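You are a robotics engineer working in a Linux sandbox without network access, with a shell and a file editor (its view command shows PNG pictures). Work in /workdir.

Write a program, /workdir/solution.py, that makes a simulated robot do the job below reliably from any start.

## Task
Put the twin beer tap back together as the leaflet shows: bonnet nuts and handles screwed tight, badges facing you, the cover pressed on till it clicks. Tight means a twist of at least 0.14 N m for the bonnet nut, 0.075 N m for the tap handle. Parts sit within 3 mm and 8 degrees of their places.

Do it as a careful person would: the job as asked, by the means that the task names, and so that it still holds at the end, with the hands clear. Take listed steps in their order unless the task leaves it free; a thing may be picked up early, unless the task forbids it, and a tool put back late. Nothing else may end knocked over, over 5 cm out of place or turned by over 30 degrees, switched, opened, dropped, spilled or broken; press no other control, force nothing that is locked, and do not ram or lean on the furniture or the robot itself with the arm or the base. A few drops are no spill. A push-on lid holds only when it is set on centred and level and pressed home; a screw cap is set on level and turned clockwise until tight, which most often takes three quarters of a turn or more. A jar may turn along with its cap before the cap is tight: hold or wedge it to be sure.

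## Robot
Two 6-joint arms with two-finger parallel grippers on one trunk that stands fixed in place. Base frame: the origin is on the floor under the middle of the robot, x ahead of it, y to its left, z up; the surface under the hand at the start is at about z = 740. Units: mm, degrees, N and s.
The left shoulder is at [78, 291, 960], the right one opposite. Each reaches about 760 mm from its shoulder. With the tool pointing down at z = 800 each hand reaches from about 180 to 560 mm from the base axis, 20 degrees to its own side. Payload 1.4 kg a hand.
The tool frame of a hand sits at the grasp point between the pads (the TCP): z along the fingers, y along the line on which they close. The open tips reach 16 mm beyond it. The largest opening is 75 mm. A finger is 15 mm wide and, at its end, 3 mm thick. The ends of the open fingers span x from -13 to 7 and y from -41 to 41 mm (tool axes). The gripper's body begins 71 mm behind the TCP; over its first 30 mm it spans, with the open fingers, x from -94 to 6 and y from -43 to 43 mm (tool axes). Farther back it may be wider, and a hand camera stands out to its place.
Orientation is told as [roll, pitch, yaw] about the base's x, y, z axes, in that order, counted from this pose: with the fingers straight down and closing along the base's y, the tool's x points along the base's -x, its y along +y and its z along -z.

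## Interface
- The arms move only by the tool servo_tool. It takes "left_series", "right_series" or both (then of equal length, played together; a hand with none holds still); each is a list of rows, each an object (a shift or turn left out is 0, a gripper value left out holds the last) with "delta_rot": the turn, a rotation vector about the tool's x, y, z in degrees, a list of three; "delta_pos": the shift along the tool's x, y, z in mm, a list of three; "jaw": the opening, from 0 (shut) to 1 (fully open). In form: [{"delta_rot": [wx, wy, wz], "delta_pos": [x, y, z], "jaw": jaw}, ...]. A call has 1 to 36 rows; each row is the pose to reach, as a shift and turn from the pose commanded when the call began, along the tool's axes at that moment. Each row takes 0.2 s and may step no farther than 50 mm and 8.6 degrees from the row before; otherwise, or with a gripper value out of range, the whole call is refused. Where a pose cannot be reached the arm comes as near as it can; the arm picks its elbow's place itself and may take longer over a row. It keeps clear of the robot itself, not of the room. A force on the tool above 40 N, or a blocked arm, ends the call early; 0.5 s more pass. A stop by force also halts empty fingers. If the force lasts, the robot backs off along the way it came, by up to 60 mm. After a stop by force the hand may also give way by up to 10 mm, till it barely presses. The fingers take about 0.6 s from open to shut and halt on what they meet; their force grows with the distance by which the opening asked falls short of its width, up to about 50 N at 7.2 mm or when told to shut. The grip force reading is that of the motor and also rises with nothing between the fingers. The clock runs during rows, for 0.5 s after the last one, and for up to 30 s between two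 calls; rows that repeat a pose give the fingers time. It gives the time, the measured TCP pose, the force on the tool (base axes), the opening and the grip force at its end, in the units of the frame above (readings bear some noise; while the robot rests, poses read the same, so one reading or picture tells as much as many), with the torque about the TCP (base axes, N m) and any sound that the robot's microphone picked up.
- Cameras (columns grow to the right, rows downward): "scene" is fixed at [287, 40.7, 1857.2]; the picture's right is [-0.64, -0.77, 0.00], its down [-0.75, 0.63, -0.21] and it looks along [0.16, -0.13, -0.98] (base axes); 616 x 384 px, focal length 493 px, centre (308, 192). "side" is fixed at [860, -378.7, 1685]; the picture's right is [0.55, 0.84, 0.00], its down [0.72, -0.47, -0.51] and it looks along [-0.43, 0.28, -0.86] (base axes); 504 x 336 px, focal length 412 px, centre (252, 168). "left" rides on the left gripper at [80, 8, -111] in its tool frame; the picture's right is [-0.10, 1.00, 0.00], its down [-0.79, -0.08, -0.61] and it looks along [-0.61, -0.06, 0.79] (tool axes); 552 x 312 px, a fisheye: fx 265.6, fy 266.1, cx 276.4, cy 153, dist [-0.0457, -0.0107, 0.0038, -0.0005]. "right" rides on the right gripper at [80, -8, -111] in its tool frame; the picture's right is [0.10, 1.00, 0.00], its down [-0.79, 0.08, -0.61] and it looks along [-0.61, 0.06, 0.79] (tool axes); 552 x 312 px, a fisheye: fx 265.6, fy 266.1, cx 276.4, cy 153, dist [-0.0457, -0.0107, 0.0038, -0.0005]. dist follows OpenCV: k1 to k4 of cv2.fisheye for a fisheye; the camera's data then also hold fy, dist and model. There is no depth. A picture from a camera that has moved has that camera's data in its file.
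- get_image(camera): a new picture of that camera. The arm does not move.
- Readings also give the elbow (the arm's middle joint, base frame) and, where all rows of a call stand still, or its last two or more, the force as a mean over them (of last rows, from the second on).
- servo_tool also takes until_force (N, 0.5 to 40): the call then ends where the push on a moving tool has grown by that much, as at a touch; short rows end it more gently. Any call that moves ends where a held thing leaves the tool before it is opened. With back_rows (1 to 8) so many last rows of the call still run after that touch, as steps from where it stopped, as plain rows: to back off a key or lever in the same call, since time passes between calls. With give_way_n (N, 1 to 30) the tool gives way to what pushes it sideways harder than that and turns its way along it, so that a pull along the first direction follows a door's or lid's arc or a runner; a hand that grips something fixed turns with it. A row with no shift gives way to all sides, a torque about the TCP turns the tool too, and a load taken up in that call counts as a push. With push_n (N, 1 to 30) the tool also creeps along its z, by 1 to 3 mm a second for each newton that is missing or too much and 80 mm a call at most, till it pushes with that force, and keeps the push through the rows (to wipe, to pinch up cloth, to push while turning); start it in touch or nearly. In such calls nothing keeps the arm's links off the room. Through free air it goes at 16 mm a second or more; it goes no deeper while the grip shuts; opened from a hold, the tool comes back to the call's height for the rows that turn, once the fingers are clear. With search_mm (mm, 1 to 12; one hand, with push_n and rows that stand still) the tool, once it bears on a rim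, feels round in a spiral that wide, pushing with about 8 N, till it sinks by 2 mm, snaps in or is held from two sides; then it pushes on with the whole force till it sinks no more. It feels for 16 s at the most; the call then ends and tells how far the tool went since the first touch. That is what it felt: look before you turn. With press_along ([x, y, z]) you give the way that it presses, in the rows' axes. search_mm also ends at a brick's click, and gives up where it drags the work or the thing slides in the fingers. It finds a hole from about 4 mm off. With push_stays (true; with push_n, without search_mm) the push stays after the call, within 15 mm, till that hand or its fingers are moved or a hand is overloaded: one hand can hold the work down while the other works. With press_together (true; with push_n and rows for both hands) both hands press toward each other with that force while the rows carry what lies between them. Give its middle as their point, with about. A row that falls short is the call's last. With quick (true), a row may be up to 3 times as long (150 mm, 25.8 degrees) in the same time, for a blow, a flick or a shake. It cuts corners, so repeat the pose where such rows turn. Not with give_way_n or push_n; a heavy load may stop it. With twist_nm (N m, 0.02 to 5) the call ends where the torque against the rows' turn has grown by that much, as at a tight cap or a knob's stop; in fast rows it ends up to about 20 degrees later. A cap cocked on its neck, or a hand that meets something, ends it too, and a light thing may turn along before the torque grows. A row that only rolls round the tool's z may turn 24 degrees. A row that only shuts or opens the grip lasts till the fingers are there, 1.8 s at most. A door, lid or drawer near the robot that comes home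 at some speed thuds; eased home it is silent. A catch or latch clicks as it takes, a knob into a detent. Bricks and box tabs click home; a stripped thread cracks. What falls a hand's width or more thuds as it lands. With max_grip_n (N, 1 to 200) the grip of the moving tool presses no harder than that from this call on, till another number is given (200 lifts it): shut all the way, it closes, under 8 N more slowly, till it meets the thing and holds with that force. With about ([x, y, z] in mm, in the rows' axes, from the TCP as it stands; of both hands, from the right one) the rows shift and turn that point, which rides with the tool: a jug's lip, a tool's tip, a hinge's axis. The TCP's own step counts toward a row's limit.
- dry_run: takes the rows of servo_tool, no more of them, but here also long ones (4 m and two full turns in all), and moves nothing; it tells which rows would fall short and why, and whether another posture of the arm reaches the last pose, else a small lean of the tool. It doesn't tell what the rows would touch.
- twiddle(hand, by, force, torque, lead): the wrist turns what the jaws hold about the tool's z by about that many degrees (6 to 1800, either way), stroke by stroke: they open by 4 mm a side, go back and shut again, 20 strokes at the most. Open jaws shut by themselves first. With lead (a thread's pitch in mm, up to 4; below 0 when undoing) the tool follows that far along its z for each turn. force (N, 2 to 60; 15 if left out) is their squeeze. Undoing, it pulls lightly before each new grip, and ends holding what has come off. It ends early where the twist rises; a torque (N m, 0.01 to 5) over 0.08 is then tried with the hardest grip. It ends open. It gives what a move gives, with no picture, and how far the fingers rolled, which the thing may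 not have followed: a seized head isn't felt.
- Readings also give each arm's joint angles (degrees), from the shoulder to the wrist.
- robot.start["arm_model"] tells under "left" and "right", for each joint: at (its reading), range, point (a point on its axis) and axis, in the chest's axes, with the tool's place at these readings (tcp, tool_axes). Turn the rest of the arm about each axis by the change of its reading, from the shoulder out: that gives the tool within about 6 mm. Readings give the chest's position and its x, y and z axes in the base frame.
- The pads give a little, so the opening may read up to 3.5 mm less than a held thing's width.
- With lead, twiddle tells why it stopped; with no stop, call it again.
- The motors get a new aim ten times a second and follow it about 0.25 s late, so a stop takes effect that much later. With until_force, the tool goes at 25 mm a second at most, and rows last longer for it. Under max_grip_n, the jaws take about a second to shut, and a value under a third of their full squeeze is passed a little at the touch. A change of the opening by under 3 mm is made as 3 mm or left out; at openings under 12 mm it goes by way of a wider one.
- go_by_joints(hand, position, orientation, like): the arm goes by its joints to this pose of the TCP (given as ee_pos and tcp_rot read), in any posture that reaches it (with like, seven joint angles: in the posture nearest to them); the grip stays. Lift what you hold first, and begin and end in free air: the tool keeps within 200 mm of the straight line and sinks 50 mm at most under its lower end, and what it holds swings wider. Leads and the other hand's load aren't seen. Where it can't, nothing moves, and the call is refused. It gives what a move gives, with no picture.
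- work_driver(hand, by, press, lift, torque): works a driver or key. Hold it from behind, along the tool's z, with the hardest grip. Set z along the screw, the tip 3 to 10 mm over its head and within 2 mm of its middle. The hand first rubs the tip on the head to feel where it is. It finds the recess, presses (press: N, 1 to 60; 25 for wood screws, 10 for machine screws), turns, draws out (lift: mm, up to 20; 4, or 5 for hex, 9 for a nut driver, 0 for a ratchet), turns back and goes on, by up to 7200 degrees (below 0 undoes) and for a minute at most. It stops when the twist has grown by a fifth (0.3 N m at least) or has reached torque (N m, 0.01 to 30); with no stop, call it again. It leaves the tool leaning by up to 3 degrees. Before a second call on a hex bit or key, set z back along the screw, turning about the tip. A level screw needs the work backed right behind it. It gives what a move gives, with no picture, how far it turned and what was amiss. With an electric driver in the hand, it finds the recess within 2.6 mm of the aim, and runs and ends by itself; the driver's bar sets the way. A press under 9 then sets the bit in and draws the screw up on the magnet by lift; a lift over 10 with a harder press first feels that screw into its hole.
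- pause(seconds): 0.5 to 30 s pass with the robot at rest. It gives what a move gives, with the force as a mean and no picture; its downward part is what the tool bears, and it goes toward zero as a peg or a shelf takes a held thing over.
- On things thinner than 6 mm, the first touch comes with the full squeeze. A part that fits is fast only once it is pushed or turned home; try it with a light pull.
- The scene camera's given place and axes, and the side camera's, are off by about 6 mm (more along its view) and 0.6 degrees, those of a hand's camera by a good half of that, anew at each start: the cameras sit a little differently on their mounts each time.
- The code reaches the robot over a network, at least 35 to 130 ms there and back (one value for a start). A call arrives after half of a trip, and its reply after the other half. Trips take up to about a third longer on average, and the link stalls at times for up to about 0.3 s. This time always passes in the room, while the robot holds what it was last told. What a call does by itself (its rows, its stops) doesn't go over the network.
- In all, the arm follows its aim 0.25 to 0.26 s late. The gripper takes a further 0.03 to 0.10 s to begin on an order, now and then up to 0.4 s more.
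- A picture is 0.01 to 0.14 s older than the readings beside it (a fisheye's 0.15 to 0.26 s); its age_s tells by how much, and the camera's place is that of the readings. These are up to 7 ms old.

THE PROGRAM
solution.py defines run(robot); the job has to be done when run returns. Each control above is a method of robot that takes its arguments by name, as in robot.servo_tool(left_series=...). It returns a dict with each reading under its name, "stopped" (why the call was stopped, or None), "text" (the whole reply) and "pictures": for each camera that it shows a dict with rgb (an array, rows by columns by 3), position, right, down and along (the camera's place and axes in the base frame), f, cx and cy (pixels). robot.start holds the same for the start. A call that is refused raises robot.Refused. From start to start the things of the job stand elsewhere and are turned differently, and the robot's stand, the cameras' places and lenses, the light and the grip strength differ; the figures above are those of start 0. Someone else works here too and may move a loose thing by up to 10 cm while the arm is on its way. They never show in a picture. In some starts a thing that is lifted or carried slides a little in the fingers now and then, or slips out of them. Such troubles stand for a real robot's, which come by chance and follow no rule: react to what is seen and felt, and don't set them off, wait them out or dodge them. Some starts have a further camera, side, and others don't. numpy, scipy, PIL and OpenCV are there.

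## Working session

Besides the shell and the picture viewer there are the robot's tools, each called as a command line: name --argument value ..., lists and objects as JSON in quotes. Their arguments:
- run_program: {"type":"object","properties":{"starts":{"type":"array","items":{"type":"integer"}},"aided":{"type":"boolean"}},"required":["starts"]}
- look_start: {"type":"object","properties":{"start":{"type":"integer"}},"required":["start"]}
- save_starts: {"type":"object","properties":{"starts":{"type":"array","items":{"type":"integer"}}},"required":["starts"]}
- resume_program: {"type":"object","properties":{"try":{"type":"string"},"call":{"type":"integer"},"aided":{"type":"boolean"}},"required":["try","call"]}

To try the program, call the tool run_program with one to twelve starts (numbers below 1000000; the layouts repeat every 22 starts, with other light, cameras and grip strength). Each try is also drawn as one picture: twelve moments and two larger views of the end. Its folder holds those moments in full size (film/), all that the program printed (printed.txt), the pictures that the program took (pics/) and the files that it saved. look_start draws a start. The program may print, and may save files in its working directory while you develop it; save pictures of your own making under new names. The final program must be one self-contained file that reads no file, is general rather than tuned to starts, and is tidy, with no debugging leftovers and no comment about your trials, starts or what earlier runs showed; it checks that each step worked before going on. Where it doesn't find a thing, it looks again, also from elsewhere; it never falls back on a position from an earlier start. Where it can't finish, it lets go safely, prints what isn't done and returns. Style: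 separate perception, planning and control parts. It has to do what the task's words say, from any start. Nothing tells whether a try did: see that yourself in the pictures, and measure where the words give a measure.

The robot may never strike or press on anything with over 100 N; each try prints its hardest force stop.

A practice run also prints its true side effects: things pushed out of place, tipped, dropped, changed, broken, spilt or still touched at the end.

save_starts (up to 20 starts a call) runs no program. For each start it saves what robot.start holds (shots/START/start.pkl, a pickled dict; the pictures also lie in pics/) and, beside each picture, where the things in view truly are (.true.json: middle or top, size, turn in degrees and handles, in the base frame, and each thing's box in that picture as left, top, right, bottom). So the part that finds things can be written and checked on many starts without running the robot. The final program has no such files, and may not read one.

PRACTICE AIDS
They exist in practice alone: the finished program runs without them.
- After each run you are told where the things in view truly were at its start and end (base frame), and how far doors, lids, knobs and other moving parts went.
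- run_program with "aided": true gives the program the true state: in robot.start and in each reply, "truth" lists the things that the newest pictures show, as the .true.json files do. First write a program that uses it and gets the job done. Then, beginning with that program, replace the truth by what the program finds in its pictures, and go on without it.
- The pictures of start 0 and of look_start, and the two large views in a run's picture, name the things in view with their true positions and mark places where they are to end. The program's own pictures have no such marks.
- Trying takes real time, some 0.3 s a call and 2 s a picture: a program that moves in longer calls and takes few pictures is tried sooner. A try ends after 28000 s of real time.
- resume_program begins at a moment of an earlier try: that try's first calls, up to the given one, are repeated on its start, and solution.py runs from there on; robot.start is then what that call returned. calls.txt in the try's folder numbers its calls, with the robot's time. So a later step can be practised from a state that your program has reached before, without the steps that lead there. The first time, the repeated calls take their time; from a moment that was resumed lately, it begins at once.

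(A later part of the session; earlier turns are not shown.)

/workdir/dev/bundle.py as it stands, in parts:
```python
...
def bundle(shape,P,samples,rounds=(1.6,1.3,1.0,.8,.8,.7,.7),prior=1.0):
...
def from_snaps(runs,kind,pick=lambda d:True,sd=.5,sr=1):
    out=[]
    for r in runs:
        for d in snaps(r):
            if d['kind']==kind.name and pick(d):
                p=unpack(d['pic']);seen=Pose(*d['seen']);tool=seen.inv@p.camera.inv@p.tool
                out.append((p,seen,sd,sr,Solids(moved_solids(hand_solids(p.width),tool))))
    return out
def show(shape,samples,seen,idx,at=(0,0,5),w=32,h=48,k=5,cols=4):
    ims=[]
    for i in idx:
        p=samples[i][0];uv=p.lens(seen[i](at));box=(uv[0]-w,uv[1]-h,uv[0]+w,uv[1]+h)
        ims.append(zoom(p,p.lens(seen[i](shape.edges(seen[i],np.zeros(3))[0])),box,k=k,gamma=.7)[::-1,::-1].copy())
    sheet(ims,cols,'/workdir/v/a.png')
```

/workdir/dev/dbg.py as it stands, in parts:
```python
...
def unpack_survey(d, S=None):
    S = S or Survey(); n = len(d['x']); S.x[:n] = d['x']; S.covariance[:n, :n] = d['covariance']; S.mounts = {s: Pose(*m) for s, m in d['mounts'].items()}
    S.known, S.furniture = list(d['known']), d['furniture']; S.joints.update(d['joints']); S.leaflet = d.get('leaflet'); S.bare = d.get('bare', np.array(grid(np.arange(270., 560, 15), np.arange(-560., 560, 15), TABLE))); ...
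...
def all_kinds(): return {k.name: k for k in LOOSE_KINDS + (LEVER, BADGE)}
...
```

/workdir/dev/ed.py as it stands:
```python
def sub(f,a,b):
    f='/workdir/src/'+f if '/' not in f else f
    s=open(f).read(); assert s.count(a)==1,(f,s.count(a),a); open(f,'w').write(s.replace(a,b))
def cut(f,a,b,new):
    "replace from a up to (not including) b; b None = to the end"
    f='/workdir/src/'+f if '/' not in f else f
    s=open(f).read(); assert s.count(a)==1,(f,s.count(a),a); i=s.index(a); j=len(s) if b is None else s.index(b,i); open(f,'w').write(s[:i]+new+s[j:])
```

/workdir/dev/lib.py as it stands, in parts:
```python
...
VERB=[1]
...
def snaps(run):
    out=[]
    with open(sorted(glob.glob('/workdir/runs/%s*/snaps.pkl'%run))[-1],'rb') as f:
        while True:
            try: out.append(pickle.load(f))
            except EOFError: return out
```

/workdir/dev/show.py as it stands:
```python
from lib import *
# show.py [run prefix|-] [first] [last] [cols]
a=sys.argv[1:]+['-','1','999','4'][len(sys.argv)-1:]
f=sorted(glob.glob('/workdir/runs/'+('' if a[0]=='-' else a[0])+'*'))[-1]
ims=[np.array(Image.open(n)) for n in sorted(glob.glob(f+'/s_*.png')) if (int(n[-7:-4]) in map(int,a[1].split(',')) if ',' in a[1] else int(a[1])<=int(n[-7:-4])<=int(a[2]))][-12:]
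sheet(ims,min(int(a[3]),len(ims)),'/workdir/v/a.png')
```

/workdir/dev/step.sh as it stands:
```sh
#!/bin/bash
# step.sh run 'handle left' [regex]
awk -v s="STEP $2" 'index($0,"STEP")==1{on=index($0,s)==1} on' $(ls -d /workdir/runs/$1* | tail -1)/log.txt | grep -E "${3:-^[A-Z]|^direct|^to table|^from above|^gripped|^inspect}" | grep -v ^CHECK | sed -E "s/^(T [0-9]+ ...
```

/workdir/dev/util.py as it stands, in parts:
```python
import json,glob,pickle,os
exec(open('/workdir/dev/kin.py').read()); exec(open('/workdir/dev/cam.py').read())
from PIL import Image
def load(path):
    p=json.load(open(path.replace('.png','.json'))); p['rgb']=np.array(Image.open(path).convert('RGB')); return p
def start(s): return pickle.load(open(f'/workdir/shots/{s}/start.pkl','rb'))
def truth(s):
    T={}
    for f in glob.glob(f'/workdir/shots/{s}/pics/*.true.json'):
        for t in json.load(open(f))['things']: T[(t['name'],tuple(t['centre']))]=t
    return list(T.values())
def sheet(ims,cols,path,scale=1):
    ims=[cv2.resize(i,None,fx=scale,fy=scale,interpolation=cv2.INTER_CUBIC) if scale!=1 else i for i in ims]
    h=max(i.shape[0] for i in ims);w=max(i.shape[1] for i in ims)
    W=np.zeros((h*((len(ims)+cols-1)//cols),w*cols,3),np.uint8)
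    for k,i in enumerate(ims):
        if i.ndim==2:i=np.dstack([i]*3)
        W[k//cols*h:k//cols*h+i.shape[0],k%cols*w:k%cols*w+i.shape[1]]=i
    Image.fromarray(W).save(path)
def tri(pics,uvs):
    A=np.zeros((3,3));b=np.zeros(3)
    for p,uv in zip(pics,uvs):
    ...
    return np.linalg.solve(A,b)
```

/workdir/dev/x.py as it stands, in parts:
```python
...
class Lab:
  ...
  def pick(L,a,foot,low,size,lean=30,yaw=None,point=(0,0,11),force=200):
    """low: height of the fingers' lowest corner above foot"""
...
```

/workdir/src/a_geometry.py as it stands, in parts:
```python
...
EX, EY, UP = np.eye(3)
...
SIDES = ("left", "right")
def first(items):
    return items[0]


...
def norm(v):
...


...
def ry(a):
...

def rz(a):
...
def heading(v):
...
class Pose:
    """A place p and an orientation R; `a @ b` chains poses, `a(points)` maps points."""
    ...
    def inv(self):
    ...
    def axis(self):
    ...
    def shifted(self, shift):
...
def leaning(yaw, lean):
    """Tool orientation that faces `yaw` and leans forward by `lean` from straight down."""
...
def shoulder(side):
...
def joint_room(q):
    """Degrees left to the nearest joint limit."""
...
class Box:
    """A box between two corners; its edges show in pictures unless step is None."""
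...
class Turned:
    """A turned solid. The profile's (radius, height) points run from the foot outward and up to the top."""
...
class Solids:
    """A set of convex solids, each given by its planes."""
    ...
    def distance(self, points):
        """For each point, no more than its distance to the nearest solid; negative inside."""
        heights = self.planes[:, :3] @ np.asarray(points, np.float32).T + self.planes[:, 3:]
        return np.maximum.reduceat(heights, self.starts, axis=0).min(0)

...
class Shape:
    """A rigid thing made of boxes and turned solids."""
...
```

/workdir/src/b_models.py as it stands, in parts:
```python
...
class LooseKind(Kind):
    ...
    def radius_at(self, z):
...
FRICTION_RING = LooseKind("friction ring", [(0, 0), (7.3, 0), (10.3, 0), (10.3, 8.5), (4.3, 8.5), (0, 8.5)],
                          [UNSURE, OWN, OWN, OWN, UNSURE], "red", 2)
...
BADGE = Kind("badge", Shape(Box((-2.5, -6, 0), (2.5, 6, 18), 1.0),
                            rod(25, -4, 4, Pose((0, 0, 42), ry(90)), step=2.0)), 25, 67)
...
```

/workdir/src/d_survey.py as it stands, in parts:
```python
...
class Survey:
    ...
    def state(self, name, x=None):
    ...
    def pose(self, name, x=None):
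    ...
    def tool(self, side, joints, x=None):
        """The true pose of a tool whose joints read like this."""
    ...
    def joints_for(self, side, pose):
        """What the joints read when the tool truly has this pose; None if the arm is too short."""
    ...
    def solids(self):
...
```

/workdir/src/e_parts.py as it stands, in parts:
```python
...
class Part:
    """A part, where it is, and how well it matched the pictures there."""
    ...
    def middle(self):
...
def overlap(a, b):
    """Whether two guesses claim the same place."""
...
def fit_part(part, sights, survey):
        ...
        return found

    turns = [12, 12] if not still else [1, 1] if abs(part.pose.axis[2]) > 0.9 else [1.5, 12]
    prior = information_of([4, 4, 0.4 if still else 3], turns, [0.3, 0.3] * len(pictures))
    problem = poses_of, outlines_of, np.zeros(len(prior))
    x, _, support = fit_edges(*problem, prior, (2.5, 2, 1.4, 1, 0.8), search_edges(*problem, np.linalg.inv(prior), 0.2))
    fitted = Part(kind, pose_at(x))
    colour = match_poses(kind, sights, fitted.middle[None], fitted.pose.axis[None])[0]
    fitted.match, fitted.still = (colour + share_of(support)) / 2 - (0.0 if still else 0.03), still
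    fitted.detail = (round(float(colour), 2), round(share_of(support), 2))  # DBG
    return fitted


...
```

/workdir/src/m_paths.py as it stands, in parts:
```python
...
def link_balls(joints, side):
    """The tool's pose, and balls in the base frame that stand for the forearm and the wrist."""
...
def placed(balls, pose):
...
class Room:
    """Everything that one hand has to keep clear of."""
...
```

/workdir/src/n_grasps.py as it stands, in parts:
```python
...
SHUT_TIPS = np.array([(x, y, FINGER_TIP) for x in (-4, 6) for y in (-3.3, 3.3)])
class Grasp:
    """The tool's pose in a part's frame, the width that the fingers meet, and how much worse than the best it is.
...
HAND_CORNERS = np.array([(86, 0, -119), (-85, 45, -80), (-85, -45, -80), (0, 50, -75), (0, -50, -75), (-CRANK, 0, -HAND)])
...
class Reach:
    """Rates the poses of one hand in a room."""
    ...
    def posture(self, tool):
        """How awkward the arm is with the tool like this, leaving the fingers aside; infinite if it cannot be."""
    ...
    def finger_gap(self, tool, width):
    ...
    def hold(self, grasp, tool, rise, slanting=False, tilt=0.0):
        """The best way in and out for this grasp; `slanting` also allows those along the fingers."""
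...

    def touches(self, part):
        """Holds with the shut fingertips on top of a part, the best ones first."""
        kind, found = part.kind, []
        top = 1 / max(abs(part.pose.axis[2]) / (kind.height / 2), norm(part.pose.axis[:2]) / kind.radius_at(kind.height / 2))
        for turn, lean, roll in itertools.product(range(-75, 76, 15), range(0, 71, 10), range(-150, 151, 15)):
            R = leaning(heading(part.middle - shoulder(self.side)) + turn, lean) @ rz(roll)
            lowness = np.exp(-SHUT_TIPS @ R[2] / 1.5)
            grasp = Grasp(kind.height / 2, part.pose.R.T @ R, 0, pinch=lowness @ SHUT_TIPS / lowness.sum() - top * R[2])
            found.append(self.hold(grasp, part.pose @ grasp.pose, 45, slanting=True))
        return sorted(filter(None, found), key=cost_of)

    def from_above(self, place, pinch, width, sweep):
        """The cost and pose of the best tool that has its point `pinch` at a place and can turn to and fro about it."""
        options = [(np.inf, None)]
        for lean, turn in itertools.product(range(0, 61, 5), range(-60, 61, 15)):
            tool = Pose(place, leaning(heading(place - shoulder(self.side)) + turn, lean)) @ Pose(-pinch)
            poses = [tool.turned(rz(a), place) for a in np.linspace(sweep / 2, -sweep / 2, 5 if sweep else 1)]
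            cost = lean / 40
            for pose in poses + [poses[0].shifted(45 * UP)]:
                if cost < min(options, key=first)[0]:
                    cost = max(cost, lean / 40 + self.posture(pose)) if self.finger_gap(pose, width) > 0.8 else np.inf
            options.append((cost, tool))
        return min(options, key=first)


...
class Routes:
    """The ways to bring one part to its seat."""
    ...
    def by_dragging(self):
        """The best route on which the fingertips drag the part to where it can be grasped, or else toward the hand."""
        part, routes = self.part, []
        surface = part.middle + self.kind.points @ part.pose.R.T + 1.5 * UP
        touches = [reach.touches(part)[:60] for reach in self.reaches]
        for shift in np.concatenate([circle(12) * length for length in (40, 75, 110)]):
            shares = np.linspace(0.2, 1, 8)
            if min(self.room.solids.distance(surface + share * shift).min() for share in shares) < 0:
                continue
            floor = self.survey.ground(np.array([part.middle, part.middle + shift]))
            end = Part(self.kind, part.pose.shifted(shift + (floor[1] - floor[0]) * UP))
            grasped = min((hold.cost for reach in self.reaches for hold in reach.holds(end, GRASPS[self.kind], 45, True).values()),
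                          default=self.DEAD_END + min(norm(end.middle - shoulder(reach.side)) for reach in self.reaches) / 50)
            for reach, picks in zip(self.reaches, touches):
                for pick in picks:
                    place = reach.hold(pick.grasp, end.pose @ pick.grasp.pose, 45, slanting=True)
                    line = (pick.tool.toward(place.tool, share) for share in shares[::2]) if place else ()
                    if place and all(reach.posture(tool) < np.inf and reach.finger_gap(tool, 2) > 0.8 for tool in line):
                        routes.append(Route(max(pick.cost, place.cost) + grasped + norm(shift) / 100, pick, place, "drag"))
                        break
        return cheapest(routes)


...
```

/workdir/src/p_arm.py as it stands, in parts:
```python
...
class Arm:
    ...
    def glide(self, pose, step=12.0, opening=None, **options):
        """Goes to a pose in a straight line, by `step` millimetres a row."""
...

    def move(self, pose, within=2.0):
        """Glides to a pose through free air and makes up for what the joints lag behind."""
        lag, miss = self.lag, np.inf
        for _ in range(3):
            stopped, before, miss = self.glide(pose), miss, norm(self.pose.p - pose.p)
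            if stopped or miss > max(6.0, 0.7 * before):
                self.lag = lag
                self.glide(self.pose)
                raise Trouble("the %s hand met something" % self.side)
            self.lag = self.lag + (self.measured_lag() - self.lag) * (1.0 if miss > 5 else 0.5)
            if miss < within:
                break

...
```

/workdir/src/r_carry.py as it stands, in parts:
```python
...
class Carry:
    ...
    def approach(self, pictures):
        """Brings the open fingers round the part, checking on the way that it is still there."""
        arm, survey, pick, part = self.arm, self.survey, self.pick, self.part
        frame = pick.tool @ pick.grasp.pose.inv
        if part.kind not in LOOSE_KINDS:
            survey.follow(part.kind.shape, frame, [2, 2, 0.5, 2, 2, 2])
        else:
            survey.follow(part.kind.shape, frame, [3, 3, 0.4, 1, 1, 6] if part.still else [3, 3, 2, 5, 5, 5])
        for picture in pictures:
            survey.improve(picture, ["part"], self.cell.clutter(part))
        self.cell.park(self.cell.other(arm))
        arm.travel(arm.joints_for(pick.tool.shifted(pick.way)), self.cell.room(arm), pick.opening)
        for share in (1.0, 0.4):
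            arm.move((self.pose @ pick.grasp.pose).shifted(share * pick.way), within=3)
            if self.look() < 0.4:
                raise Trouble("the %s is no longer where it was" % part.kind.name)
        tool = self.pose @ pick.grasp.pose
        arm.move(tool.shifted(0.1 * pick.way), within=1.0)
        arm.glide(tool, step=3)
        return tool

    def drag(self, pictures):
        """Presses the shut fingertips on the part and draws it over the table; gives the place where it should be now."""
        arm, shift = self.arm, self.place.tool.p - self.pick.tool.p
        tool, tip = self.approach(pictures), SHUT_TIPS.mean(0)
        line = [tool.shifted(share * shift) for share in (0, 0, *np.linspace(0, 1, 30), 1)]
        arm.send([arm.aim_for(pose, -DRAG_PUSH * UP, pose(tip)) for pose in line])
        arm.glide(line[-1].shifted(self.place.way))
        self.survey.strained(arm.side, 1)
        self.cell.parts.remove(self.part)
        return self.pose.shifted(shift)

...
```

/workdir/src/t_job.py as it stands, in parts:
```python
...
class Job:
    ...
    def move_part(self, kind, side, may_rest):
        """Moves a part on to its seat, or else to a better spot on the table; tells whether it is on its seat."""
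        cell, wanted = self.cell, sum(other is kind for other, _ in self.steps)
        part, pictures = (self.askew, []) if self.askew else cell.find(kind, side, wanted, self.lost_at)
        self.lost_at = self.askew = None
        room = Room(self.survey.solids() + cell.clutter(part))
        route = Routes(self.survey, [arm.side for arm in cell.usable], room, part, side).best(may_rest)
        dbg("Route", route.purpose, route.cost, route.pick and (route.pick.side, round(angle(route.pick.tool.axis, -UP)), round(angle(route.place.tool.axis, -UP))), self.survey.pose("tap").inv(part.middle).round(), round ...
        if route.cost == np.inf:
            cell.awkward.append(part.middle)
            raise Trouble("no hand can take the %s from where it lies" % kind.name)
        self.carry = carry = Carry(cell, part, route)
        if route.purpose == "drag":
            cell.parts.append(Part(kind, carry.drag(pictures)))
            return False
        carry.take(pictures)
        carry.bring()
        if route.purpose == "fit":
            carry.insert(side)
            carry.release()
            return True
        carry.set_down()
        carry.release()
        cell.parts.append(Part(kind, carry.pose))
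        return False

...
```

```bash
cd /workdir/dev; cat > log.sh <<'E'
#!/bin/bash
# log.sh [run prefix] [regex]: log without improve/send lines
f=$(ls -d /workdir/runs/$1 2>/dev/null || ls -d /workdir/runs/$1* | tail -1); grep -E "${2:-^[A-Z]|^from above|^gripped|^inspect}" $f/log.txt | sed -E "s/, /,/g; s/0000[0-9]+//g; s/np.float64//g" | cut -c1-${3:-170}
E
sed -i 's#\$(ls -d /workdir/runs/\$1\* | tail -1)#$(ls -d /workdir/runs/$1 2>/dev/null || ls -d /workdir/runs/$1* | tail -1)#' step.sh
sed -i "s#^f=sorted(glob.glob.*#f=(glob.glob('/workdir/runs/'+a[0]) or sorted(glob.glob('/workdir/runs/'+('' if a[0]=='-' else a[0])+'*')))[-1]#" show.py
for s in 1 3 7 18; do echo == $s; ./log.sh 051_start$s '' 140 | grep -v ^Rings ; done
```

```text
== 1
CHECKPOINT 13 call 44 real 55 cpu 17 rss 688
Bare 1475 [180.0,-600.0,740.0] [585.0,585.0,740.0]
inspect friction ring [573.13,49.53,752.98] 16.48 0.68
Route fit inf None [37.0,59.0,13.0] 16
TROUBLE no hand can take the friction ring from where it lies
inspect friction ring [484.53,-335.88,752.16] 50.89 0.84
TROUBLE fit 1.3
inspect friction ring [484.91,-335.94,752.07] 130.01 0.84
Route drag 0.88 ('right',20,20) [-51.0,-327.0,12.0] 130
T 1 fricti - fit 0.86 off [0.3,39.6,0.1] tilt 130 F [-4,0,2] true -16.8 t48 e-t [4,1,1]
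T 2 fricti - fit 0.84 off [0.5,39.7,-0.3] tilt 131 F [0,-1,2] true -16.8 t48 e-t [4,1,1]
Moved [485.22,-376.18,751.69] {'name': 'friction ring','centre': [484.0,-338.0,751.0],'size': [21.0,21.0,9.0],'yaw': 164.0,'tilt': 52,'foot_
inspect friction ring [480.41,-380.92,757.28] 90.0 0.0
inspect friction ring [572.7,49.84,753.07] 15.32 0.7
Route fit inf None [37.0,59.0,13.0] 15
TROUBLE no hand can take the friction ring from where it lies
inspect friction ring [487.68,-337.34,752.4] 128.95 0.81
Route drag 0.88 ('right',20,20) [-48.0,-328.0,12.0] 129
T 3 fricti - fit 0.81 off [0.3,39.7,-0.2] tilt 128 F [-4,1,-1] true -17.1 t52 e-t [4,0,1]
T 4 fricti - fit 0.85 off [0.4,39.8,-0.5] tilt 128 F [0,0,1] true -17.1 t52 e-t [4,1,1]
Moved [488.0,-377.38,751.93] {'name': 'friction ring','centre': [490.0,-336.0,744.0],'size': [21.0,21.0,9.0],'yaw': 158.0,'tilt': 0,'foot_to
inspect friction ring [483.2,-382.12,750.3] 90.0 0.0
inspect friction ring [573.8,48.53,751.91] 15.31 0.7
Route fit inf None [38.0,58.0,12.0] 15
TROUBLE no hand can take the friction ring from where it lies
== 3
CHECKPOINT 13 call 44 real 55 cpu 17 rss 685
Bare 1110 [180.0,-600.0,740.0] [585.0,585.0,740.0]
inspect friction ring [345.98,171.66,744.24] 0.87 0.84
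TROUBLE fit 0.8
inspect friction ring [585.32,-73.78,744.25] 0.29 0.67
Route drag 2.35 ('right',60,60) [54.0,-67.0,4.0] 0
T 1 fricti - fit 0.78 off [-33.6,20.9,0.0] tilt 1 F [-7,0,1] true -0.0 t0 e-t [0,4,0]
T 2 fricti - fit 0.79 off [-34.0,20.7,0.2] tilt 1 F [-5,0,3] true -0.0 t0 e-t [0,3,0]
Moved [620.27,-93.57,744.49] {'name': 'friction ring','centre': [615.0,-94.0,744.0],'size': [21.0,21.0,9.0],'yaw': 104.0,'tilt': 0,'foot_top
inspect friction ring [613.67,-91.58,744.24] 0.23 0.81
TROUBLE fit 1.8
== 7
CHECKPOINT 13 call 40 real 51 cpu 15 rss 666
Bare 1290 [180.0,-600.0,740.0] [585.0,450.0,740.0]
inspect friction ring [715.62,3.0,744.3] 0.67 0.74
Route drag 27.69 ('left',60,60) [134.0,166.0,4.0] 1
T 1 fricti - fit 0.85 off [39.9,-1.3,0.1] tilt 2 F [0,0,2] true -0.0 t0 e-t [-1,-4,0]
T 2 fricti - fit 0.83 off [39.9,-1.4,0.2] tilt 2 F [-7,3,2] true -0.0 t0 e-t [-1,-4,1]
Moved [675.45,2.23,744.52] {'name': 'friction ring','centre': [675.0,14.0,744.0],'size': [21.0,21.0,9.0],'yaw': 169.0,'tilt': 0,'foot_top_z'
inspect friction ring [674.48,11.42,744.28] 0.93 0.71
Route rest 2.8 ('right',46,45) [93.0,174.0,4.0] 1
T 3 fricti - fit 0.84 off [406.5,15.7,0.1] tilt 2 F [-6,-4,0] true 0.0 t0 e-t [1,-1,0]
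T 4 fricti - fit 0.80 off [402.5,17.9,-0.4] tilt 1 F [-8,-6,2] true 0.0 t0 e-t [-2,1,0]
gripped 0.0 20.6
TROUBLE the fingers missed the friction ring
inspect friction ring [681.92,11.63,744.22] 0.56 0.82
Route drag 2.4 ('right',50,50) [100.0,175.0,4.0] 1
T 5 fricti - fit 0.84 off [40.9,-2.6,-0.2] tilt 1 F [-7,-3,0] true 0.0 t0 e-t [0,-6,0]
T 6 fricti - fit 0.80 off [39.7,-2.2,-0.4] tilt 1 F [2,0,1] true 0.0 t0 e-t [0,-5,0]
Moved [641.58,9.68,743.79] {'name': 'friction ring','centre': [636.0,7.0,744.0],'size': [21.0,21.0,9.0],'yaw': 179.0,'tilt': 0,'foot_top_z':
inspect friction ring [636.55,5.04,744.21] 0.58 0.85
TROUBLE fit 1.9
inspect friction ring [616.56,-361.3,744.3] 0.61 0.86
TROUBLE fit 1.0
== 18
CHECKPOINT 13 call 42 real 52 cpu 16 rss 677
Bare 1207 [180.0,-600.0,740.0] [585.0,450.0,740.0]
inspect friction ring [492.19,10.83,750.28] 90.08 0.79
Route rest 4.53 ('left',20,22) [-43.0,170.0,10.0] 90
T 1 fricti - fit 0.74 off [196.6,-6.8,0.0] tilt 91 F [-6,4,1] true -15.3 t90 e-t [2,1,0]
T 2 fricti - fit 0.77 off [196.6,-6.8,0.1] tilt 91 F [-2,1,0] true -15.3 t90 e-t [2,1,0]
gripped 19.3 20.6
T 3 fricti H fit 0.79 off [195.9,-7.6,40.5] tilt 90 F [0,0,-2] true 24.7 t91 e-t [2,1,1]
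T 4 fricti H fit 0.74 off [2.2,-2.4,37.9] tilt 90 F [-1,0,1] true 23.7 t91 e-t [1,0,-1]
T 5 fricti H fit 0.73 off [-1.1,0.5,5.0] tilt 90 F [-3,3,2] true -9.3 t91 e-t [1,0,-1]
Moved [299.38,15.45,750.35] {'name': 'friction ring','centre': [294.0,21.0,750.0],'size': [21.0,21.0,9.0],'yaw': 120.0,'tilt': 90,'foot_top_
inspect friction ring [296.31,21.5,750.28] 89.49 0.82
TROUBLE fit 2.9
inspect friction ring [295.76,21.6,750.32] 91.16 0.81
TROUBLE fit 2.1
```

```bash
cd /workdir/dev; grep -B12 -A3 "^gripped" ../runs/051_start7/log.txt | cut -c1-200; cat > /tmp/t.py <<'E'
from lib import *
VERB[0]=0
d=pickle.load(open('/workdir/runs/051_start1/cp_13.pkl','rb'));S=unpack_survey(d['survey']);K=all_kinds()
parts=[Part(K[n],Pose(p,R),m) for n,p,R,m in d['parts']]
mid=np.array([573.13,49.53,752.98])
for b in (0,90,180,270):
    R=rz(b)@ry(16);p=Part(FRICTION_RING,Pose(mid-R[:,2]*4.25,R))
    room=Room(S.solids()+[x for q in parts if q.match>.55 and not overlap(q,p) for x in q.solids()])
    print(b,[len(Reach(S,h,room).touches(p)) for h in SIDES],Routes(S,SIDES,room,p,'left').by_dragging().cost)
print([(q.kind.name,q.middle.round(),round(q.match,2)) for q in parts if q.match>.55])
E
PYTHONPATH=. python /tmp/t.py; python show.py 051_start7 3,4 0 2
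```

```text
improve right doubt 5.8 ['tap', 'left board', 'right board', 'part'] [[4.0, 28.0], [0.0, 0.0], [0.0, 0.0], [70.0, 83.0]]
improve right doubt 5.2 ['left board', 'right board', 'part'] [[0.0, 0.0], [0.0, 0.0], [70.0, 83.0]]
T 3 fricti - fit 0.84 off [406.5, 15.7, 0.1] tilt 2 F [-6, -4, 0] true 0.0 t0 e-t [1, -1, 0]
  send r 3 to [670.4, 11.9, 780.0] err [1.6, 1.3, 3.5] [0.1, -0.2, -0.1] F [-8.1, -4.8, 1.0] T [-0.01, -0.06, 0.0] w 35.0 0.2  
  send r 2 to [667.1, 10.1, 773.2] err [-0.6, -0.1, -1.1] [-0.2, 0.1, -0.0] F [-9.2, -5.3, 1.3] T [0.02, -0.05, -0.04] w 35.0 0.0  
  send r 2 to [670.5, 11.9, 779.8] err [2.0, 0.9, 4.5] [0.1, -0.6, 0.0] F [-8.4, -5.9, 1.5] T [0.05, -0.03, -0.01] w 35.0 0.0  
improve right doubt 3.3 ['tap', 'left board', 'right board', 'part'] [[15.0, 32.0], [0.0, 0.0], [0.0, 0.0], [66.0, 82.0]]
T 4 fricti - fit 0.80 off [402.5, 17.9, -0.4] tilt 1 F [-8, -6, 2] true 0.0 t0 e-t [-2, 1, 0]
  send r 3 to [665.4, 12.3, 760.6] err [0.3, 0.3, 0.9] [-0.1, 0.0, -0.0] F [-7.7, -4.5, 1.1] T [0.02, 0.01, -0.03] w 35.0 0.0  
  send r 2 to [665.5, 12.5, 760.9] err [0.3, 0.3, 0.9] [-0.1, -0.0, -0.0] F [-5.6, -3.8, 0.9] T [-0.04, 0.0, -0.02] w 35.0 0.0  
  send r 3 to [665.4, 12.0, 758.5] err [-0.0, -0.3, 2.5] [-0.1, 0.1, 0.0] F [-1.8, -0.2, 1.3] T [-0.04, 0.01, -0.01] w 35.0 0.0  
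  send r 2 to [665.4, 11.8, 758.4] err [-0.0, -0.5, 2.4] [-0.2, 0.1, -0.1] F [-3.1, -1.4, 1.3] T [-0.03, 0.01, 0.0] w 0.0 41.9 {'max_grip_n': 200} 
gripped 0.0 20.6
  send r 2 to [666.0, 12.8, 758.5] err [0.5, 0.4, 2.4] [-0.1, 0.0, -0.1] F [1.2, 1.0, 1.6] T [-0.02, 0.03, 0.0] w 35.0 0.1 {'max_grip_n': 200} 
  send r 5 to [667.0, 12.6, 802.4] err [1.0, 0.0, 1.0] [0.1, -0.4, -0.1] F [-5.3, -3.2, -1.5] T [0.06, -0.08, -0.02] w 35.0 0.0  
TROUBLE the fingers missed the friction ringTraceback (most recent call last):
  File "/tmp/t.py", line 1, in <module>
    from lib import *
  File "/workdir/dev/lib.py", line 8, in <module>
    for _f in sorted(glob.glob('/workdir/src/[a-y]_*.py')): exec(compile(open(_f).read(),_f,'exec'))
                                                            ~~~~^^^^^^^^^^^^^^^^^^^^^^^^^^^^^^^^^^^^
  File "/workdir/src/a_geometry.py", line 5, in <module>
    import cv2
ModuleNotFoundError: No module named 'cv2'
```

View /workdir/v/a.png

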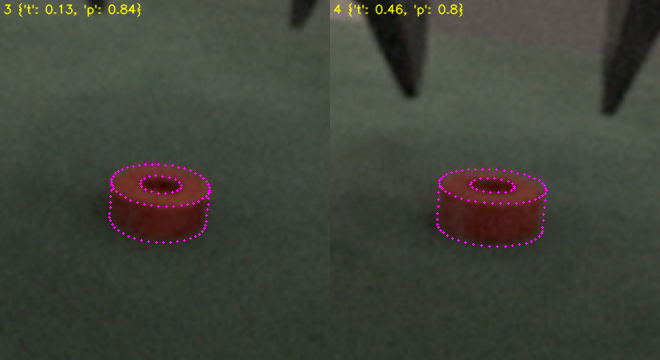

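```bash
cd /workdir/dev; cat > py <<'E'
#!/bin/bash
cd /workdir/dev; PYTHONPATH=.:$PYTHONPATH python "${@:--}"
E
chmod +x py; ./py /tmp/t.py
```

```text
0 [1, 0] inf
90 [1, 0] inf
180 [1, 0] inf
270 [1, 0] inf
[('ball lever', array([513., 277., 788.]), 1.0), ('badge', array([513., 202., 784.]), 1.0), ('ball lever', array([ 452., -270.,  788.]), 1.0), ('badge', array([ 461., -195.,  784.]), 1.0), ('bonnet nut', array([319.,  63., 758.]), np.float64(0.92)), ('seat ring', array([ 396., -432.,  746.]), np.float64(0.94)), ('handle', array([387.,   9., 750.]), np.float64(0.82)), ('handle', array([ 591., -306.,  750.]), np.float64(0.81)), ('friction ring', array([ 486., -336.,  750.]), np.float64(0.76)), ('cover', array([ 580., -304.,  758.]), np.float64(0.61)), ('cover', array([247.,   1., 755.]), np.float64(0.7)), ('bonnet nut', array([ 411., -181.,  768.]), np.float64(0.69)), ('bonnet nut', array([ 570., -292.,  757.]), np.float64(0.56)), ('handle', array([560., -31., 766.]), np.float64(0.57)), ('friction ring', array([574.,  50., 756.]), np.float64(0.64)), ('seat ring', array([373., -94., 746.]), np.float64(0.55))]
```

```bash
cd /workdir/dev; cat >> /tmp/t.py <<'E'
R=Reach(S,'left',room);print(S.pose('tap').inv(mid),S.state('left').round(1))
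h0=heading(mid-shoulder('left'))
for turn,lean,roll in ((-60,50,-105),(-60,50,-90),(-45,50,-90),(-45,40,-90),(-60,40,-90),(-60,40,-105)):
    Rr=leaning(h0+turn,lean)@rz(roll);tool=Pose(mid+6*UP,Rr)@Pose((-1,0,-15));q=S.joints_for('left',tool)
    print(turn,lean,roll,q,R.posture(tool),R.finger_gap(tool,2),[ (round(R.posture(tool.shifted(w)),1),round(R.finger_gap(tool.shifted(w),2),1)) for w in (45*UP,-45*tool.axis)])
E
./py /tmp/t.py | tail -7
```

```text
[36.74 58.68 12.98] [-0.2  0.6 -0.2 -2.6 -0.2 -0.5  0.1 -0.1  0.  -0.1 -0.1  0.  -0.9  0.3 -0.3 -7.4 -0.2 -0.6  0.3 -0.8  0.3]
-60 50 -105 None inf 5.563912923177083 [(inf, 7.1), (inf, 5.7)]
-60 50 -90 None inf 5.021218831380208 [(inf, 7.5), (inf, 4.7)]
-45 50 -90 [11.62 68.87 62.96 19.35 48.59 43.4 ] inf -5.099885146983349 [(np.float64(0.8), 4.1), (np.float64(1.6), -5.9)]
-45 40 -90 [13.65 71.27 51.4  35.57 57.02 40.59] 1.3431778380073556 -5.416443984873974 [(np.float64(0.7), 5.9), (np.float64(0.7), -5.4)]
-60 40 -90 None inf 4.585234481922901 [(inf, 7.5), (inf, 4.7)]
-60 40 -105 None inf 2.7176502534072764 [(inf, 7.2), (inf, 4.0)]
```

```bash
cd /workdir/dev; cat > /tmp/e.py <<'E'
from ed import *
cut('n_grasps.py','    def touches','    def from_above','''    def leeway(self, tool):
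        """By how much the arm, with its fingers shut, keeps within all its limits; negative if it does not."""
        joints = self.survey.joints_for(self.side, tool)
        if joints is None:
            return -norm(tool(HAND_CORNERS[-1]) - shoulder(self.side)) / 10
        gap = self.room.gap(np.concatenate([placed(self.palm, tool), link_balls(joints, self.side)[1]]))
        return min(gap - 6, 2 * (joint_room(joints) - 4), 3 * (self.finger_gap(tool, 2) - 1))

    def touches(self, part):
        """Holds with the shut fingertips on top of a part, the best ones first."""
        kind, random = part.kind, np.random.default_rng(0)
        top = 1 / max(abs(part.pose.axis[2]) / (kind.height / 2), norm(part.pose.axis[:2]) / kind.radius_at(kind.height / 2))

        def grasp_with(turn, lean, roll):
            R = leaning(heading(part.middle - shoulder(self.side)) + turn, lean) @ rz(roll)
            lowness = np.exp(-SHUT_TIPS @ R[2] / 1.5)
            return Grasp(kind.height / 2, part.pose.R.T @ R, 0, pinch=lowness @ SHUT_TIPS / lowness.sum() - top * R[2])

        tries, rated = random.uniform([-90, -10, -160], [90, 75, 160], (1500, 3)), []
        for spread in (12, 6, 3, 0):
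            rated += [(self.leeway(part.pose @ grasp_with(*angles).pose), angles) for angles in tries]
            rated.sort(key=first, reverse=True)
            tries = np.repeat([angles for _, angles in rated[:30]], 10, 0) + random.normal(0, spread, (300, 3))
        grasps = [grasp_with(*angles) for leeway, angles in rated[::4] if leeway > 0]
        return sorted(filter(None, (self.hold(grasp, part.pose @ grasp.pose, 45, slanting=True) for grasp in grasps)), key=cost_of)

''')
sub('n_grasps.py',"touches = [reach.touches(part)[:60] for reach in self.reaches]","touches = [reach.touches(part)[:80] for reach in self.reaches]")
sub('a_geometry.py','''        heights = self.planes[:, :3] @ np.asarray(points, np.float32).T + self.planes[:, 3:]
''','''        if len(points) > 4000:
            return np.concatenate([self.distance(part) for part in np.array_split(points, len(points) // 2000)])
        heights = self.planes[:, :3] @ np.asarray(points, np.float32).T + self.planes[:, 3:]
''')
sub('r_carry.py','''        arm.move(tool.shifted(0.1 * pick.way), within=1.0)
        arm.glide(tool, step=3)
''','''        arm.move(tool.shifted(0.1 * pick.way), within=1.0)
        arm.move(tool, within=1.2, step=3)
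''')
sub('p_arm.py','def move(self, pose, within=2.0):','def move(self, pose, within=2.0, step=12.0):')
sub('p_arm.py','stopped, before, miss = self.glide(pose), miss','stopped, before, miss = self.glide(pose, step), miss')
sub('r_carry.py','''        self.cell.parts.remove(self.part)
        return self.pose.shifted(shift)''','''        self.part.match = 0.5
        return self.pose.shifted(shift)''')
sub('r_carry.py',"self.cell.parts.remove(self.part)\n        survey.hand_over","self.cell.parts.remove(self.part)\n        survey.hand_over")
sub('t_job.py','Part(kind, carry.drag(pictures))','Part(kind, carry.drag(pictures), 0.7)')
sub('e_parts.py',"(0.0 if still else 0.03), still","(0.0 if still else 0.03) - 0.04 * (fitted.tilt > 105), still")
E
./py /tmp/e.py; ./py /tmp/t.py | head -4
```

```text
0 [32, 0] 5.349338769157925
90 [32, 0] 5.919936817767869
180 [32, 0] 5.622042197187197
270 [32, 0] 5.941169368970643
```

```bash
cd /workdir/dev; for s in 2 9 14; do for side in left right; do echo "== $s $side"; ./step.sh 050_start$s "badge $side" '^T |^TRY|^direct|^SLID|^gripped' 110 | sed 's/(\[.*//'; done; done
```

```text
== 2 left
direct 1.14 ('left',27.99089071799844,27.99089071799844)
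T 153 - fit 0.75 off [60.6,110.1,-76.5] tilt 1 F [-5,1,0] true -76.5 t0 e-t [-11,-5,0]
T 154 - fit 0.73 off [60.7,109.9,-76.4] tilt 1 F [-5,1,0] true -76.5 t0 e-t [-11,-5,1]
gripped 48.1 50
T 155 H fit 0.77 off [61.6,110.0,-39.8] tilt 0 F [0,1,-3] true -39.5 t0 e-t [-9,-5,-1]
T 156 H fit 0.71 off [1.4,0.8,32.2] tilt 0 F [6,-2,1] true 32.5 t0 e-t [-9,-6,-1]
TRY edge badge 0 0
T 157 H fit 0.73 off [-0.7,1.4,20.9] tilt 0 F [-4,2,-1] true 21.5 t0 e-t [-9,-6,0]
T 158 H fit 0.73 off [-1.5,-0.6,18.0] tilt 0 F [3,-1,1] true 18.5 t0 e-t [-9,-5,0]
T 159 H fit 0.72 off [-0.9,-0.9,18.6] tilt 0 F [-4,2,0] true 18.5 t0 e-t [-10,-6,0]
T 160 H fit 0.74 off [1.0,-1.1,8.3] tilt 0 F [-4,1,-2] true 8.5 t1 e-t [-9,-5,-1]
TRY lower badge 0.0 1
T 161 H fit 0.75 off [1.8,-1.1,0.1] tilt 1 F [1,-1,2] true 0.5 t1 e-t [-9,-5,0]
T 162 - fit 0.74 off [1.4,-1.3,0.5] tilt 1 F [4,-1,0] true 0.5 t0 e-t [-10,-5,-1]
== 2 right
direct 1.08 ('right',22.268744495576737,22.268744495576737)
T 163 - fit 0.71 off [-49.9,-154.8,-76.5] tilt 1 F [5,0,0] true -76.5 t0 e-t [-11,-5,0]
T 164 - fit 0.74 off [-50.0,-154.4,-76.5] tilt 1 F [0,0,1] true -76.5 t0 e-t [-11,-5,0]
gripped 48.2 50
T 165 H fit 0.72 off [-48.2,-154.4,-37.4] tilt 2 F [1,0,-2] true -36.5 t2 e-t [-9,-5,-1]
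T 166 H fit 0.72 off [4.2,-3.4,33.5] tilt 0 F [-7,-2,-3] true 34.5 t1 e-t [-9,-4,-1]
TRY edge badge 0 0
T 167 H fit 0.73 off [-0.7,-1.7,16.7] tilt 1 F [-2,-1,-1] true 18.5 t1 e-t [-9,-4,-1]
T 168 H fit 0.73 off [-1.0,0.6,17.1] tilt 0 F [7,2,1] true 18.5 t1 e-t [-8,-4,-1]
T 169 H fit 0.73 off [-0.6,0.9,17.1] tilt 0 F [0,1,-2] true 18.5 t1 e-t [-8,-4,-2]
T 170 H fit 0.72 off [0.9,0.7,11.4] tilt 0 F [-3,-1,-1] true 13.5 t1 e-t [-9,-4,-3]
TRY lower badge 0.0 1
T 171 H fit 0.77 off [1.4,0.8,1.6] tilt 0 F [-3,-2,-1] true 2.5 t2 e-t [-9,-4,-1]
T 172 - fit 0.73 off [1.7,0.7,1.3] tilt 2 F [8,3,0] true 0.5 t0 e-t [-10,-5,0]
== 9 left
direct 1.46 ('left',35.531347762964664,35.531347762964664)
T 138 - fit 0.77 off [-120.1,85.7,-76.4] tilt 0 F [0,0,2] true -76.5 t0 e-t [3,3,1]
T 139 - fit 0.72 off [-120.2,85.1,-76.1] tilt 1 F [1,-1,2] true -76.5 t1 e-t [2,4,0]
gripped 48.3 50
T 140 H fit 0.70 off [-118.8,84.7,-35.6] tilt 2 F [0,-1,-3] true -35.5 t1 e-t [5,3,-1]
T 141 H fit 0.74 off [-1.9,3.6,32.7] tilt 0 F [-10,3,-2] true 33.5 t2 e-t [5,2,-1]
TRY edge badge 0 0
T 142 H fit 0.72 off [-1.3,0.5,18.7] tilt 0 F [-4,2,0] true 19.5 t2 e-t [5,2,-1]
T 143 H fit 0.73 off [0.0,-0.7,18.6] tilt 0 F [-1,0,0] true 19.5 t2 e-t [5,2,0]
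T 144 H fit 0.75 off [0.9,-1.0,9.1] tilt 0 F [2,0,1] true 9.5 t2 e-t [5,2,-1]
TRY lower badge 0.0 1
T 145 H fit 0.77 off [1.6,-1.2,-0.2] tilt 0 F [-7,2,0] true 0.5 t2 e-t [6,2,-1]
T 146 - fit 0.78 off [1.3,-1.3,-0.3] tilt 4 F [0,0,-3] true -1.5 t7 e-t [5,1,-1]
== 9 right
direct 1.46 ('right',35.531347762964664,35.531347762964664)
T 147 - fit 0.70 off [-43.4,-119.7,-76.6] tilt 2 F [5,-1,-1] true -76.5 t0 e-t [4,3,0]
T 148 - fit 0.68 off [-43.7,-119.1,-76.2] tilt 2 F [-2,0,1] true -76.5 t1 e-t [4,2,0]
gripped 47.9 50
T 149 H fit 0.78 off [-43.8,-118.8,-35.8] tilt 2 F [1,0,-2] true -35.5 t2 e-t [6,3,-1]
T 150 H fit 0.74 off [-0.8,-0.5,30.1] tilt 1 F [-7,-2,-1] true 31.5 t0 e-t [6,4,-1]
TRY edge badge 0 0
T 151 H fit 0.74 off [0.8,-0.0,19.0] tilt 0 F [-5,-2,0] true 19.5 t1 e-t [6,3,-1]
T 152 H fit 0.74 off [1.4,0.0,13.7] tilt 1 F [-1,-1,0] true 14.5 t1 e-t [5,3,-1]
T 153 H fit 0.76 off [1.7,0.5,10.0] tilt 1 F [-2,-1,-1] true 10.5 t2 e-t [5,4,-1]
TRY lower badge 0.0 1
T 154 H fit 0.79 off [2.3,0.8,1.2] tilt 1 F [-10,-2,-1] true 1.5 t2 e-t [6,3,-1]
T 155 - fit 0.74 off [1.4,1.0,-0.2] tilt 1 F [2,0,-2] true -0.5 t3 e-t [5,3,-1]
== 14 left
direct 1.35 ('right',22.268744495576737,22.268744495576737)
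T 132 - fit 0.73 off [-73.9,142.9,-76.4] tilt 1 F [-5,-3,0] true -76.5 t0 e-t [-2,-2,1]
T 133 - fit 0.72 off [-73.8,142.9,-76.4] tilt 1 F [-2,-1,1] true -76.5 t0 e-t [-2,-2,1]
gripped 48.4 50
T 134 H fit 0.71 off [-72.4,143.2,-39.0] tilt 2 F [1,0,-3] true -37.5 t1 e-t [1,-1,-2]
T 135 H fit 0.73 off [-0.7,1.1,31.7] tilt 0 F [-2,0,-2] true 33.5 t2 e-t [1,-1,-1]
TRY edge badge 0 0
T 136 H fit 0.75 off [-1.9,0.5,19.4] tilt 0 F [3,0,2] true 21.5 t1 e-t [1,-1,-2]
T 137 H fit 0.75 off [-0.2,0.4,20.4] tilt 0 F [-6,-1,-1] true 22.5 t2 e-t [1,0,-2]
T 138 H fit 0.73 off [1.1,0.3,8.0] tilt 0 F [0,1,-2] true 9.5 t2 e-t [1,0,-2]
TRY lower badge 0.0 1
T 139 H fit 0.77 off [2.0,0.3,-1.3] tilt 0 F [2,1,1] true 0.5 t2 e-t [1,0,-2]
T 140 - fit 0.76 off [2.2,0.2,-1.0] tilt 1 F [-4,0,-1] true 0.5 t0 e-t [0,-1,-2]
== 14 right
direct 1.19 ('right',22.268744495576737,22.268744495576737)
T 141 - fit 0.73 off [-44.0,-119.6,-76.5] tilt 2 F [6,-3,-1] true -76.5 t0 e-t [-1,-2,1]
T 142 - fit 0.76 off [-43.9,-119.2,-76.4] tilt 2 F [-2,0,2] true -76.5 t0 e-t [-1,-2,1]
gripped 48.4 50
T 143 H fit 0.72 off [-43.5,-118.8,-35.9] tilt 2 F [0,0,-3] true -34.5 t1 e-t [1,-1,-1]
T 144 H fit 0.72 off [-1.1,1.6,32.1] tilt 0 F [0,0,1] true 33.5 t1 e-t [1,0,-2]
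TRY edge badge 0 0
T 145 H fit 0.72 off [-0.1,0.4,19.9] tilt 0 F [-4,1,-1] true 21.5 t1 e-t [1,0,-1]
T 146 H fit 0.72 off [2.0,-1.7,14.9] tilt 1 F [-2,0,6] true 16.5 t2 e-t [1,-1,-1]
T 147 H fit 0.76 off [1.5,0.2,7.1] tilt 0 F [-1,1,-1] true 8.5 t1 e-t [1,-1,-1]
TRY lower badge 0.0 1
T 148 H fit 0.77 off [2.2,0.3,-0.4] tilt 0 F [-4,0,0] true 0.5 t1 e-t [1,0,-1]
T 149 - fit 0.75 off [3.1,0.2,-0.0] tilt 3 F [-1,0,-2] true 0.5 t0 e-t [0,-1,-1]
```

```bash
cd /workdir/dev; cat bundle.py t22.py; python show.py 050_start9 139,140,143,146 0 4
```

```text
from lib import *
def bundle(shape,P,samples,rounds=(1.6,1.3,1.0,.8,.8,.7,.7),prior=1.0):
    "samples: (picture, seen, sigma depth, sigma rot, blockers in the part's frame or None)"
    names=list(P);seen=[s[1] for s in samples]
    def raw(sh,eye): return [np.concatenate(x) for x in zip(*(q.edges(eye) for q in sh.pieces))]
    mk=lambda P:shape(type('g',(),P))
    for spread in rounds:
        base=mk(P);nud=[mk({**P,n:P[n]+1e-4}) for n in names]
        H=np.eye(len(names))/prior**2;b=np.zeros(len(names));keepers=[];sup=[]
        for i,(p,s0,sd,sr,bl) in enumerate(samples):
            eye=seen[i].inv.p;pts,tan=raw(base,eye);vis=~base.body.hide(pts,eye)&(look_up(p.inside,p.lens(seen[i](pts)))>.9)
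            if bl is not None: vis&=~bl.hide(pts,eye,1.0)
            dP=[]
            for sh in nud:
                q=raw(sh,eye)[0];dP.append((q-pts)[vis]/1e-4 if q.shape==pts.shape else np.zeros((vis.sum(),3)))
            o=Outline(p,pts[vis],tan[vis],seen[i],masked=False)
            if len(o.uv)<30:continue
            Jc=np.einsum('ni,nij->nj',o.normals,o.jacobian);Jp=np.einsum('ni,kni->nk',Jc[:,:3]@seen[i].R,np.array(dP))
            ray=unit(s0(base.middle));pri=information_of([2]*3,[sr]*3);pri[:3,:3]+=np.outer(ray,ray)/sd**2;back=twist_between(seen[i],s0)
            off,lk=o.edges_near(2.5*spread+1);step=np.zeros(6)
            for _ in range(6):
                sh_=lk*np.exp(-.5*((off-(Jc@step)[:,None])/spread)**2);tot=sh_.sum(1);found=tot/(tot+.15);w=found*o.weight/spread**2/3
                A=pri+Jc.T@(Jc*w[:,None]);tg=(sh_*off).sum(1)/(tot+1e-9);step=np.linalg.solve(A,Jc.T@(w*tg)+pri@back)
            Bm=Jc.T@(Jp*w[:,None]);H+=Jp.T@(Jp*w[:,None])-Bm.T@np.linalg.solve(A,Bm);b+=Jp.T@(w*(tg-Jc@step));keepers.append((i,step,np.linalg.solve(A,Bm)));sup.append((found@o.weight)/o.weight.sum())
        dp=1.4*np.linalg.solve(H,b)
        for i,step,G in keepers:seen[i]=nudged_pose(seen[i],step-G@dp)
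        for n,d in zip(names,dp):P[n]+=d
        if spread==rounds[0] or 1: last=(spread,len(sup),round(float(np.mean(sup)),3),{n:round(float(P[n]),1) for n in names})
        if spread==rounds[0]: print(*last)
    print(*last);print(dict(zip(names,np.sqrt(np.diag(np.linalg.inv(H))).round(2).tolist())))
    return mk(P),seen
def from_snaps(runs,kind,pick=lambda d:True,sd=.5,sr=1):
    out=[]
    for r in runs:
        for d in snaps(r):
            if d['kind']==kind.name and pick(d):
                p=unpack(d['pic']);seen=Pose(*d['seen']);tool=seen.inv@p.camera.inv@p.tool
                out.append((p,seen,sd,sr,Solids(moved_solids(hand_solids(p.width),tool))))
    return out
def show(shape,samples,seen,idx,at=(0,0,5),w=32,h=48,k=5,cols=4):
    ims=[]
    for i in idx:
        p=samples[i][0];uv=p.lens(seen[i](at));box=(uv[0]-w,uv[1]-h,uv[0]+w,uv[1]+h)
        ims.append(zoom(p,p.lens(seen[i](shape.edges(seen[i],np.zeros(3))[0])),box,k=k,gamma=.7)[::-1,::-1].copy())
    sheet(ims,cols,'/workdir/v/a.png')
from bundle import *
VERB[0]=0
sm=from_snaps(['048'],HANDLE,lambda d:d['no'] in (1,2,3,4,9,33))
for s in SETS:
    D,S=dataset(s)
    for t,_,pics in D['parts']:
        if t['name']!='tap handle' or not pics: continue
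        pics=[unpack(d) for d in pics];part=measure_part(HANDLE,t['c'],[Sight(p,S,[]) for p in pics],S)
        if part.match>.68 and abs(t['tilt']-87)<1.5: sm+=[(p,p.camera.inv@part.pose,1,1,None) for p in pics]
def shape(g): return Shape(Turned([(0,0),(g.hole,0),(g.r0,0),(g.r1,g.fh),(g.b0,g.fh),(g.b1,g.bz),(g.t,g.tz),(0,86)],step=1.5,smooth=(4,5,6)))
sh,seen=bundle(shape,dict(hole=4.2,r0=7.8,r1=7.8,fh=16.5,b0=7.4,b1=11.5,bz=80,t=8.5,tz=84),sm)
show(sh,sm,seen,[0,2,5,6,8,9],(0,0,30),50,70,4,3)
```

View /workdir/v/a.png

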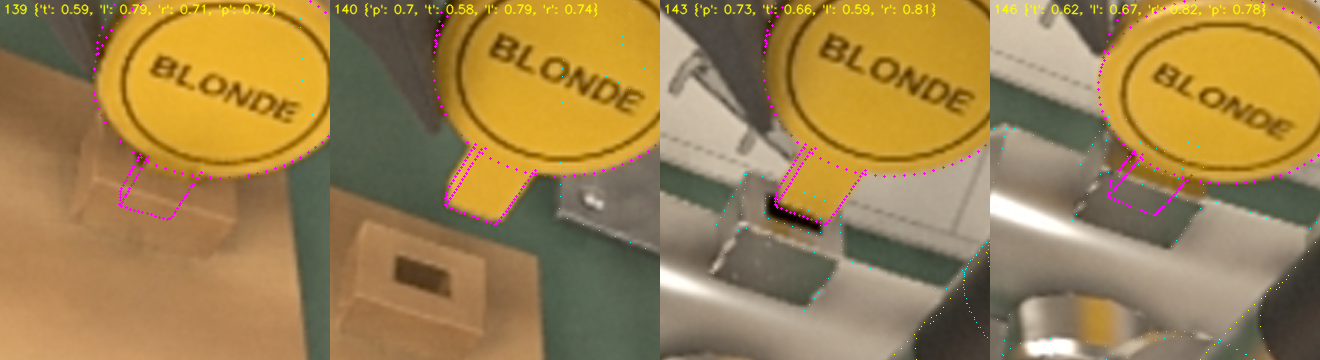

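```bash
cd /workdir/dev; cat > t26.py <<'E'
from bundle import *
VERB[0]=0
runs=['050_start2','050_start9','050_start14']
import lib
def snaps2(run):
    out=[]
    with open('/workdir/runs/%s/snaps.pkl'%run,'rb') as f:
        while True:
            try: out.append(pickle.load(f))
            except EOFError: return out
import bundle as B;B.snaps=snaps2
sm=B.from_snaps(runs,BADGE,lambda d:d['held'],sd=2,sr=2)
free=B.from_snaps(runs,BADGE,lambda d:not d['held'],sd=.7,sr=2)
hold=Solids(Box((-6.5,-15,-5),(6.5,15,16)).solids)
sm=sm[::2]+[(p,s,a,b,Solids(bl.list+hold.list)) for p,s,a,b,bl in free]
def shape(g): return Shape(Box((-g.tt,-g.tw,g.z0),(g.tt,g.tw,18),1.0),Turned([(0,-g.t),(g.r,-g.t),(g.r,g.t),(0,g.t)],Pose((0,0,42),ry(90)),step=2.0))
sh,seen=bundle(shape,dict(tt=2.5,tw=6,z0=0,r=25,t=4),sm)
print(np.mean([(a[1].inv@b).p for a,b in zip(sm,seen)][:15],0),np.mean([(a[1].inv@b).p for a,b in zip(sm,seen)][-18:],0))
print([round(d['size'],3) for r in runs for d in snaps2(r) if d['kind']=='badge'])
show(sh,sm,seen,[0,5,9,len(sm)-1],(0,0,32),52,55,4,4)
E
python t26.py
```

```text
1.6 37 0.805 {'tt': 0.8, 'tw': 6.8, 'z0': -0.7, 'r': 24.7, 't': 3.5}
0.7 37 0.743 {'tt': -0.0, 'tw': 6.8, 'z0': -1.1, 'r': 24.9, 't': 3.4}
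{'tt': 0.04, 'tw': 0.03, 'z0': 0.14, 'r': 0.03, 't': 0.03}
[-0.17 -0.04 -0.53] [-0.59  0.19 -0.37]
[np.float64(-0.007), np.float64(-0.01), np.float64(-0.011), np.float64(-0.011), np.float64(-0.011), np.float64(-0.011), np.float64(-0.011), np.float64(-0.011), np.float64(-0.011), np.float64(-0.011), np.float64(-0.005), np.float64(-0.008), np.float64(-0.009), np.float64(-0.009), np.float64(-0.01), np.float64(-0.01), np.float64(-0.01), np.float64(-0.01), np.float64(-0.01), np.float64(-0.01), np.float64(-0.006), np.float64(-0.009), np.float64(-0.01), np.float64(-0.01), np.float64(-0.01), np.float64(-0.01), np.float64(-0.01), np.float64(-0.01), np.float64(-0.01), np.float64(-0.005), np.float64(-0.007), np.float64(-0.007), np.float64(-0.007), np.float64(-0.007), np.float64(-0.007), np.float64(-0.007), np.float64(-0.007), np.float64(-0.008), np.float64(-0.001), np.float64(-0.003), np.float64(-0.004), np.float64(-0.004), np.float64(-0.004), np.float64(-0.004), np.float64(-0.004), np.float64(-0.004), np.float64(-0.004), np.float64(-0.004), np.float64(-0.004), np.float64(-0.005), np.float64(-0.005), np.float64(-0.005), np.float64(-0.005), np.float64(-0.005), np.float64(-0.006), np.float64(-0.005)]
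```

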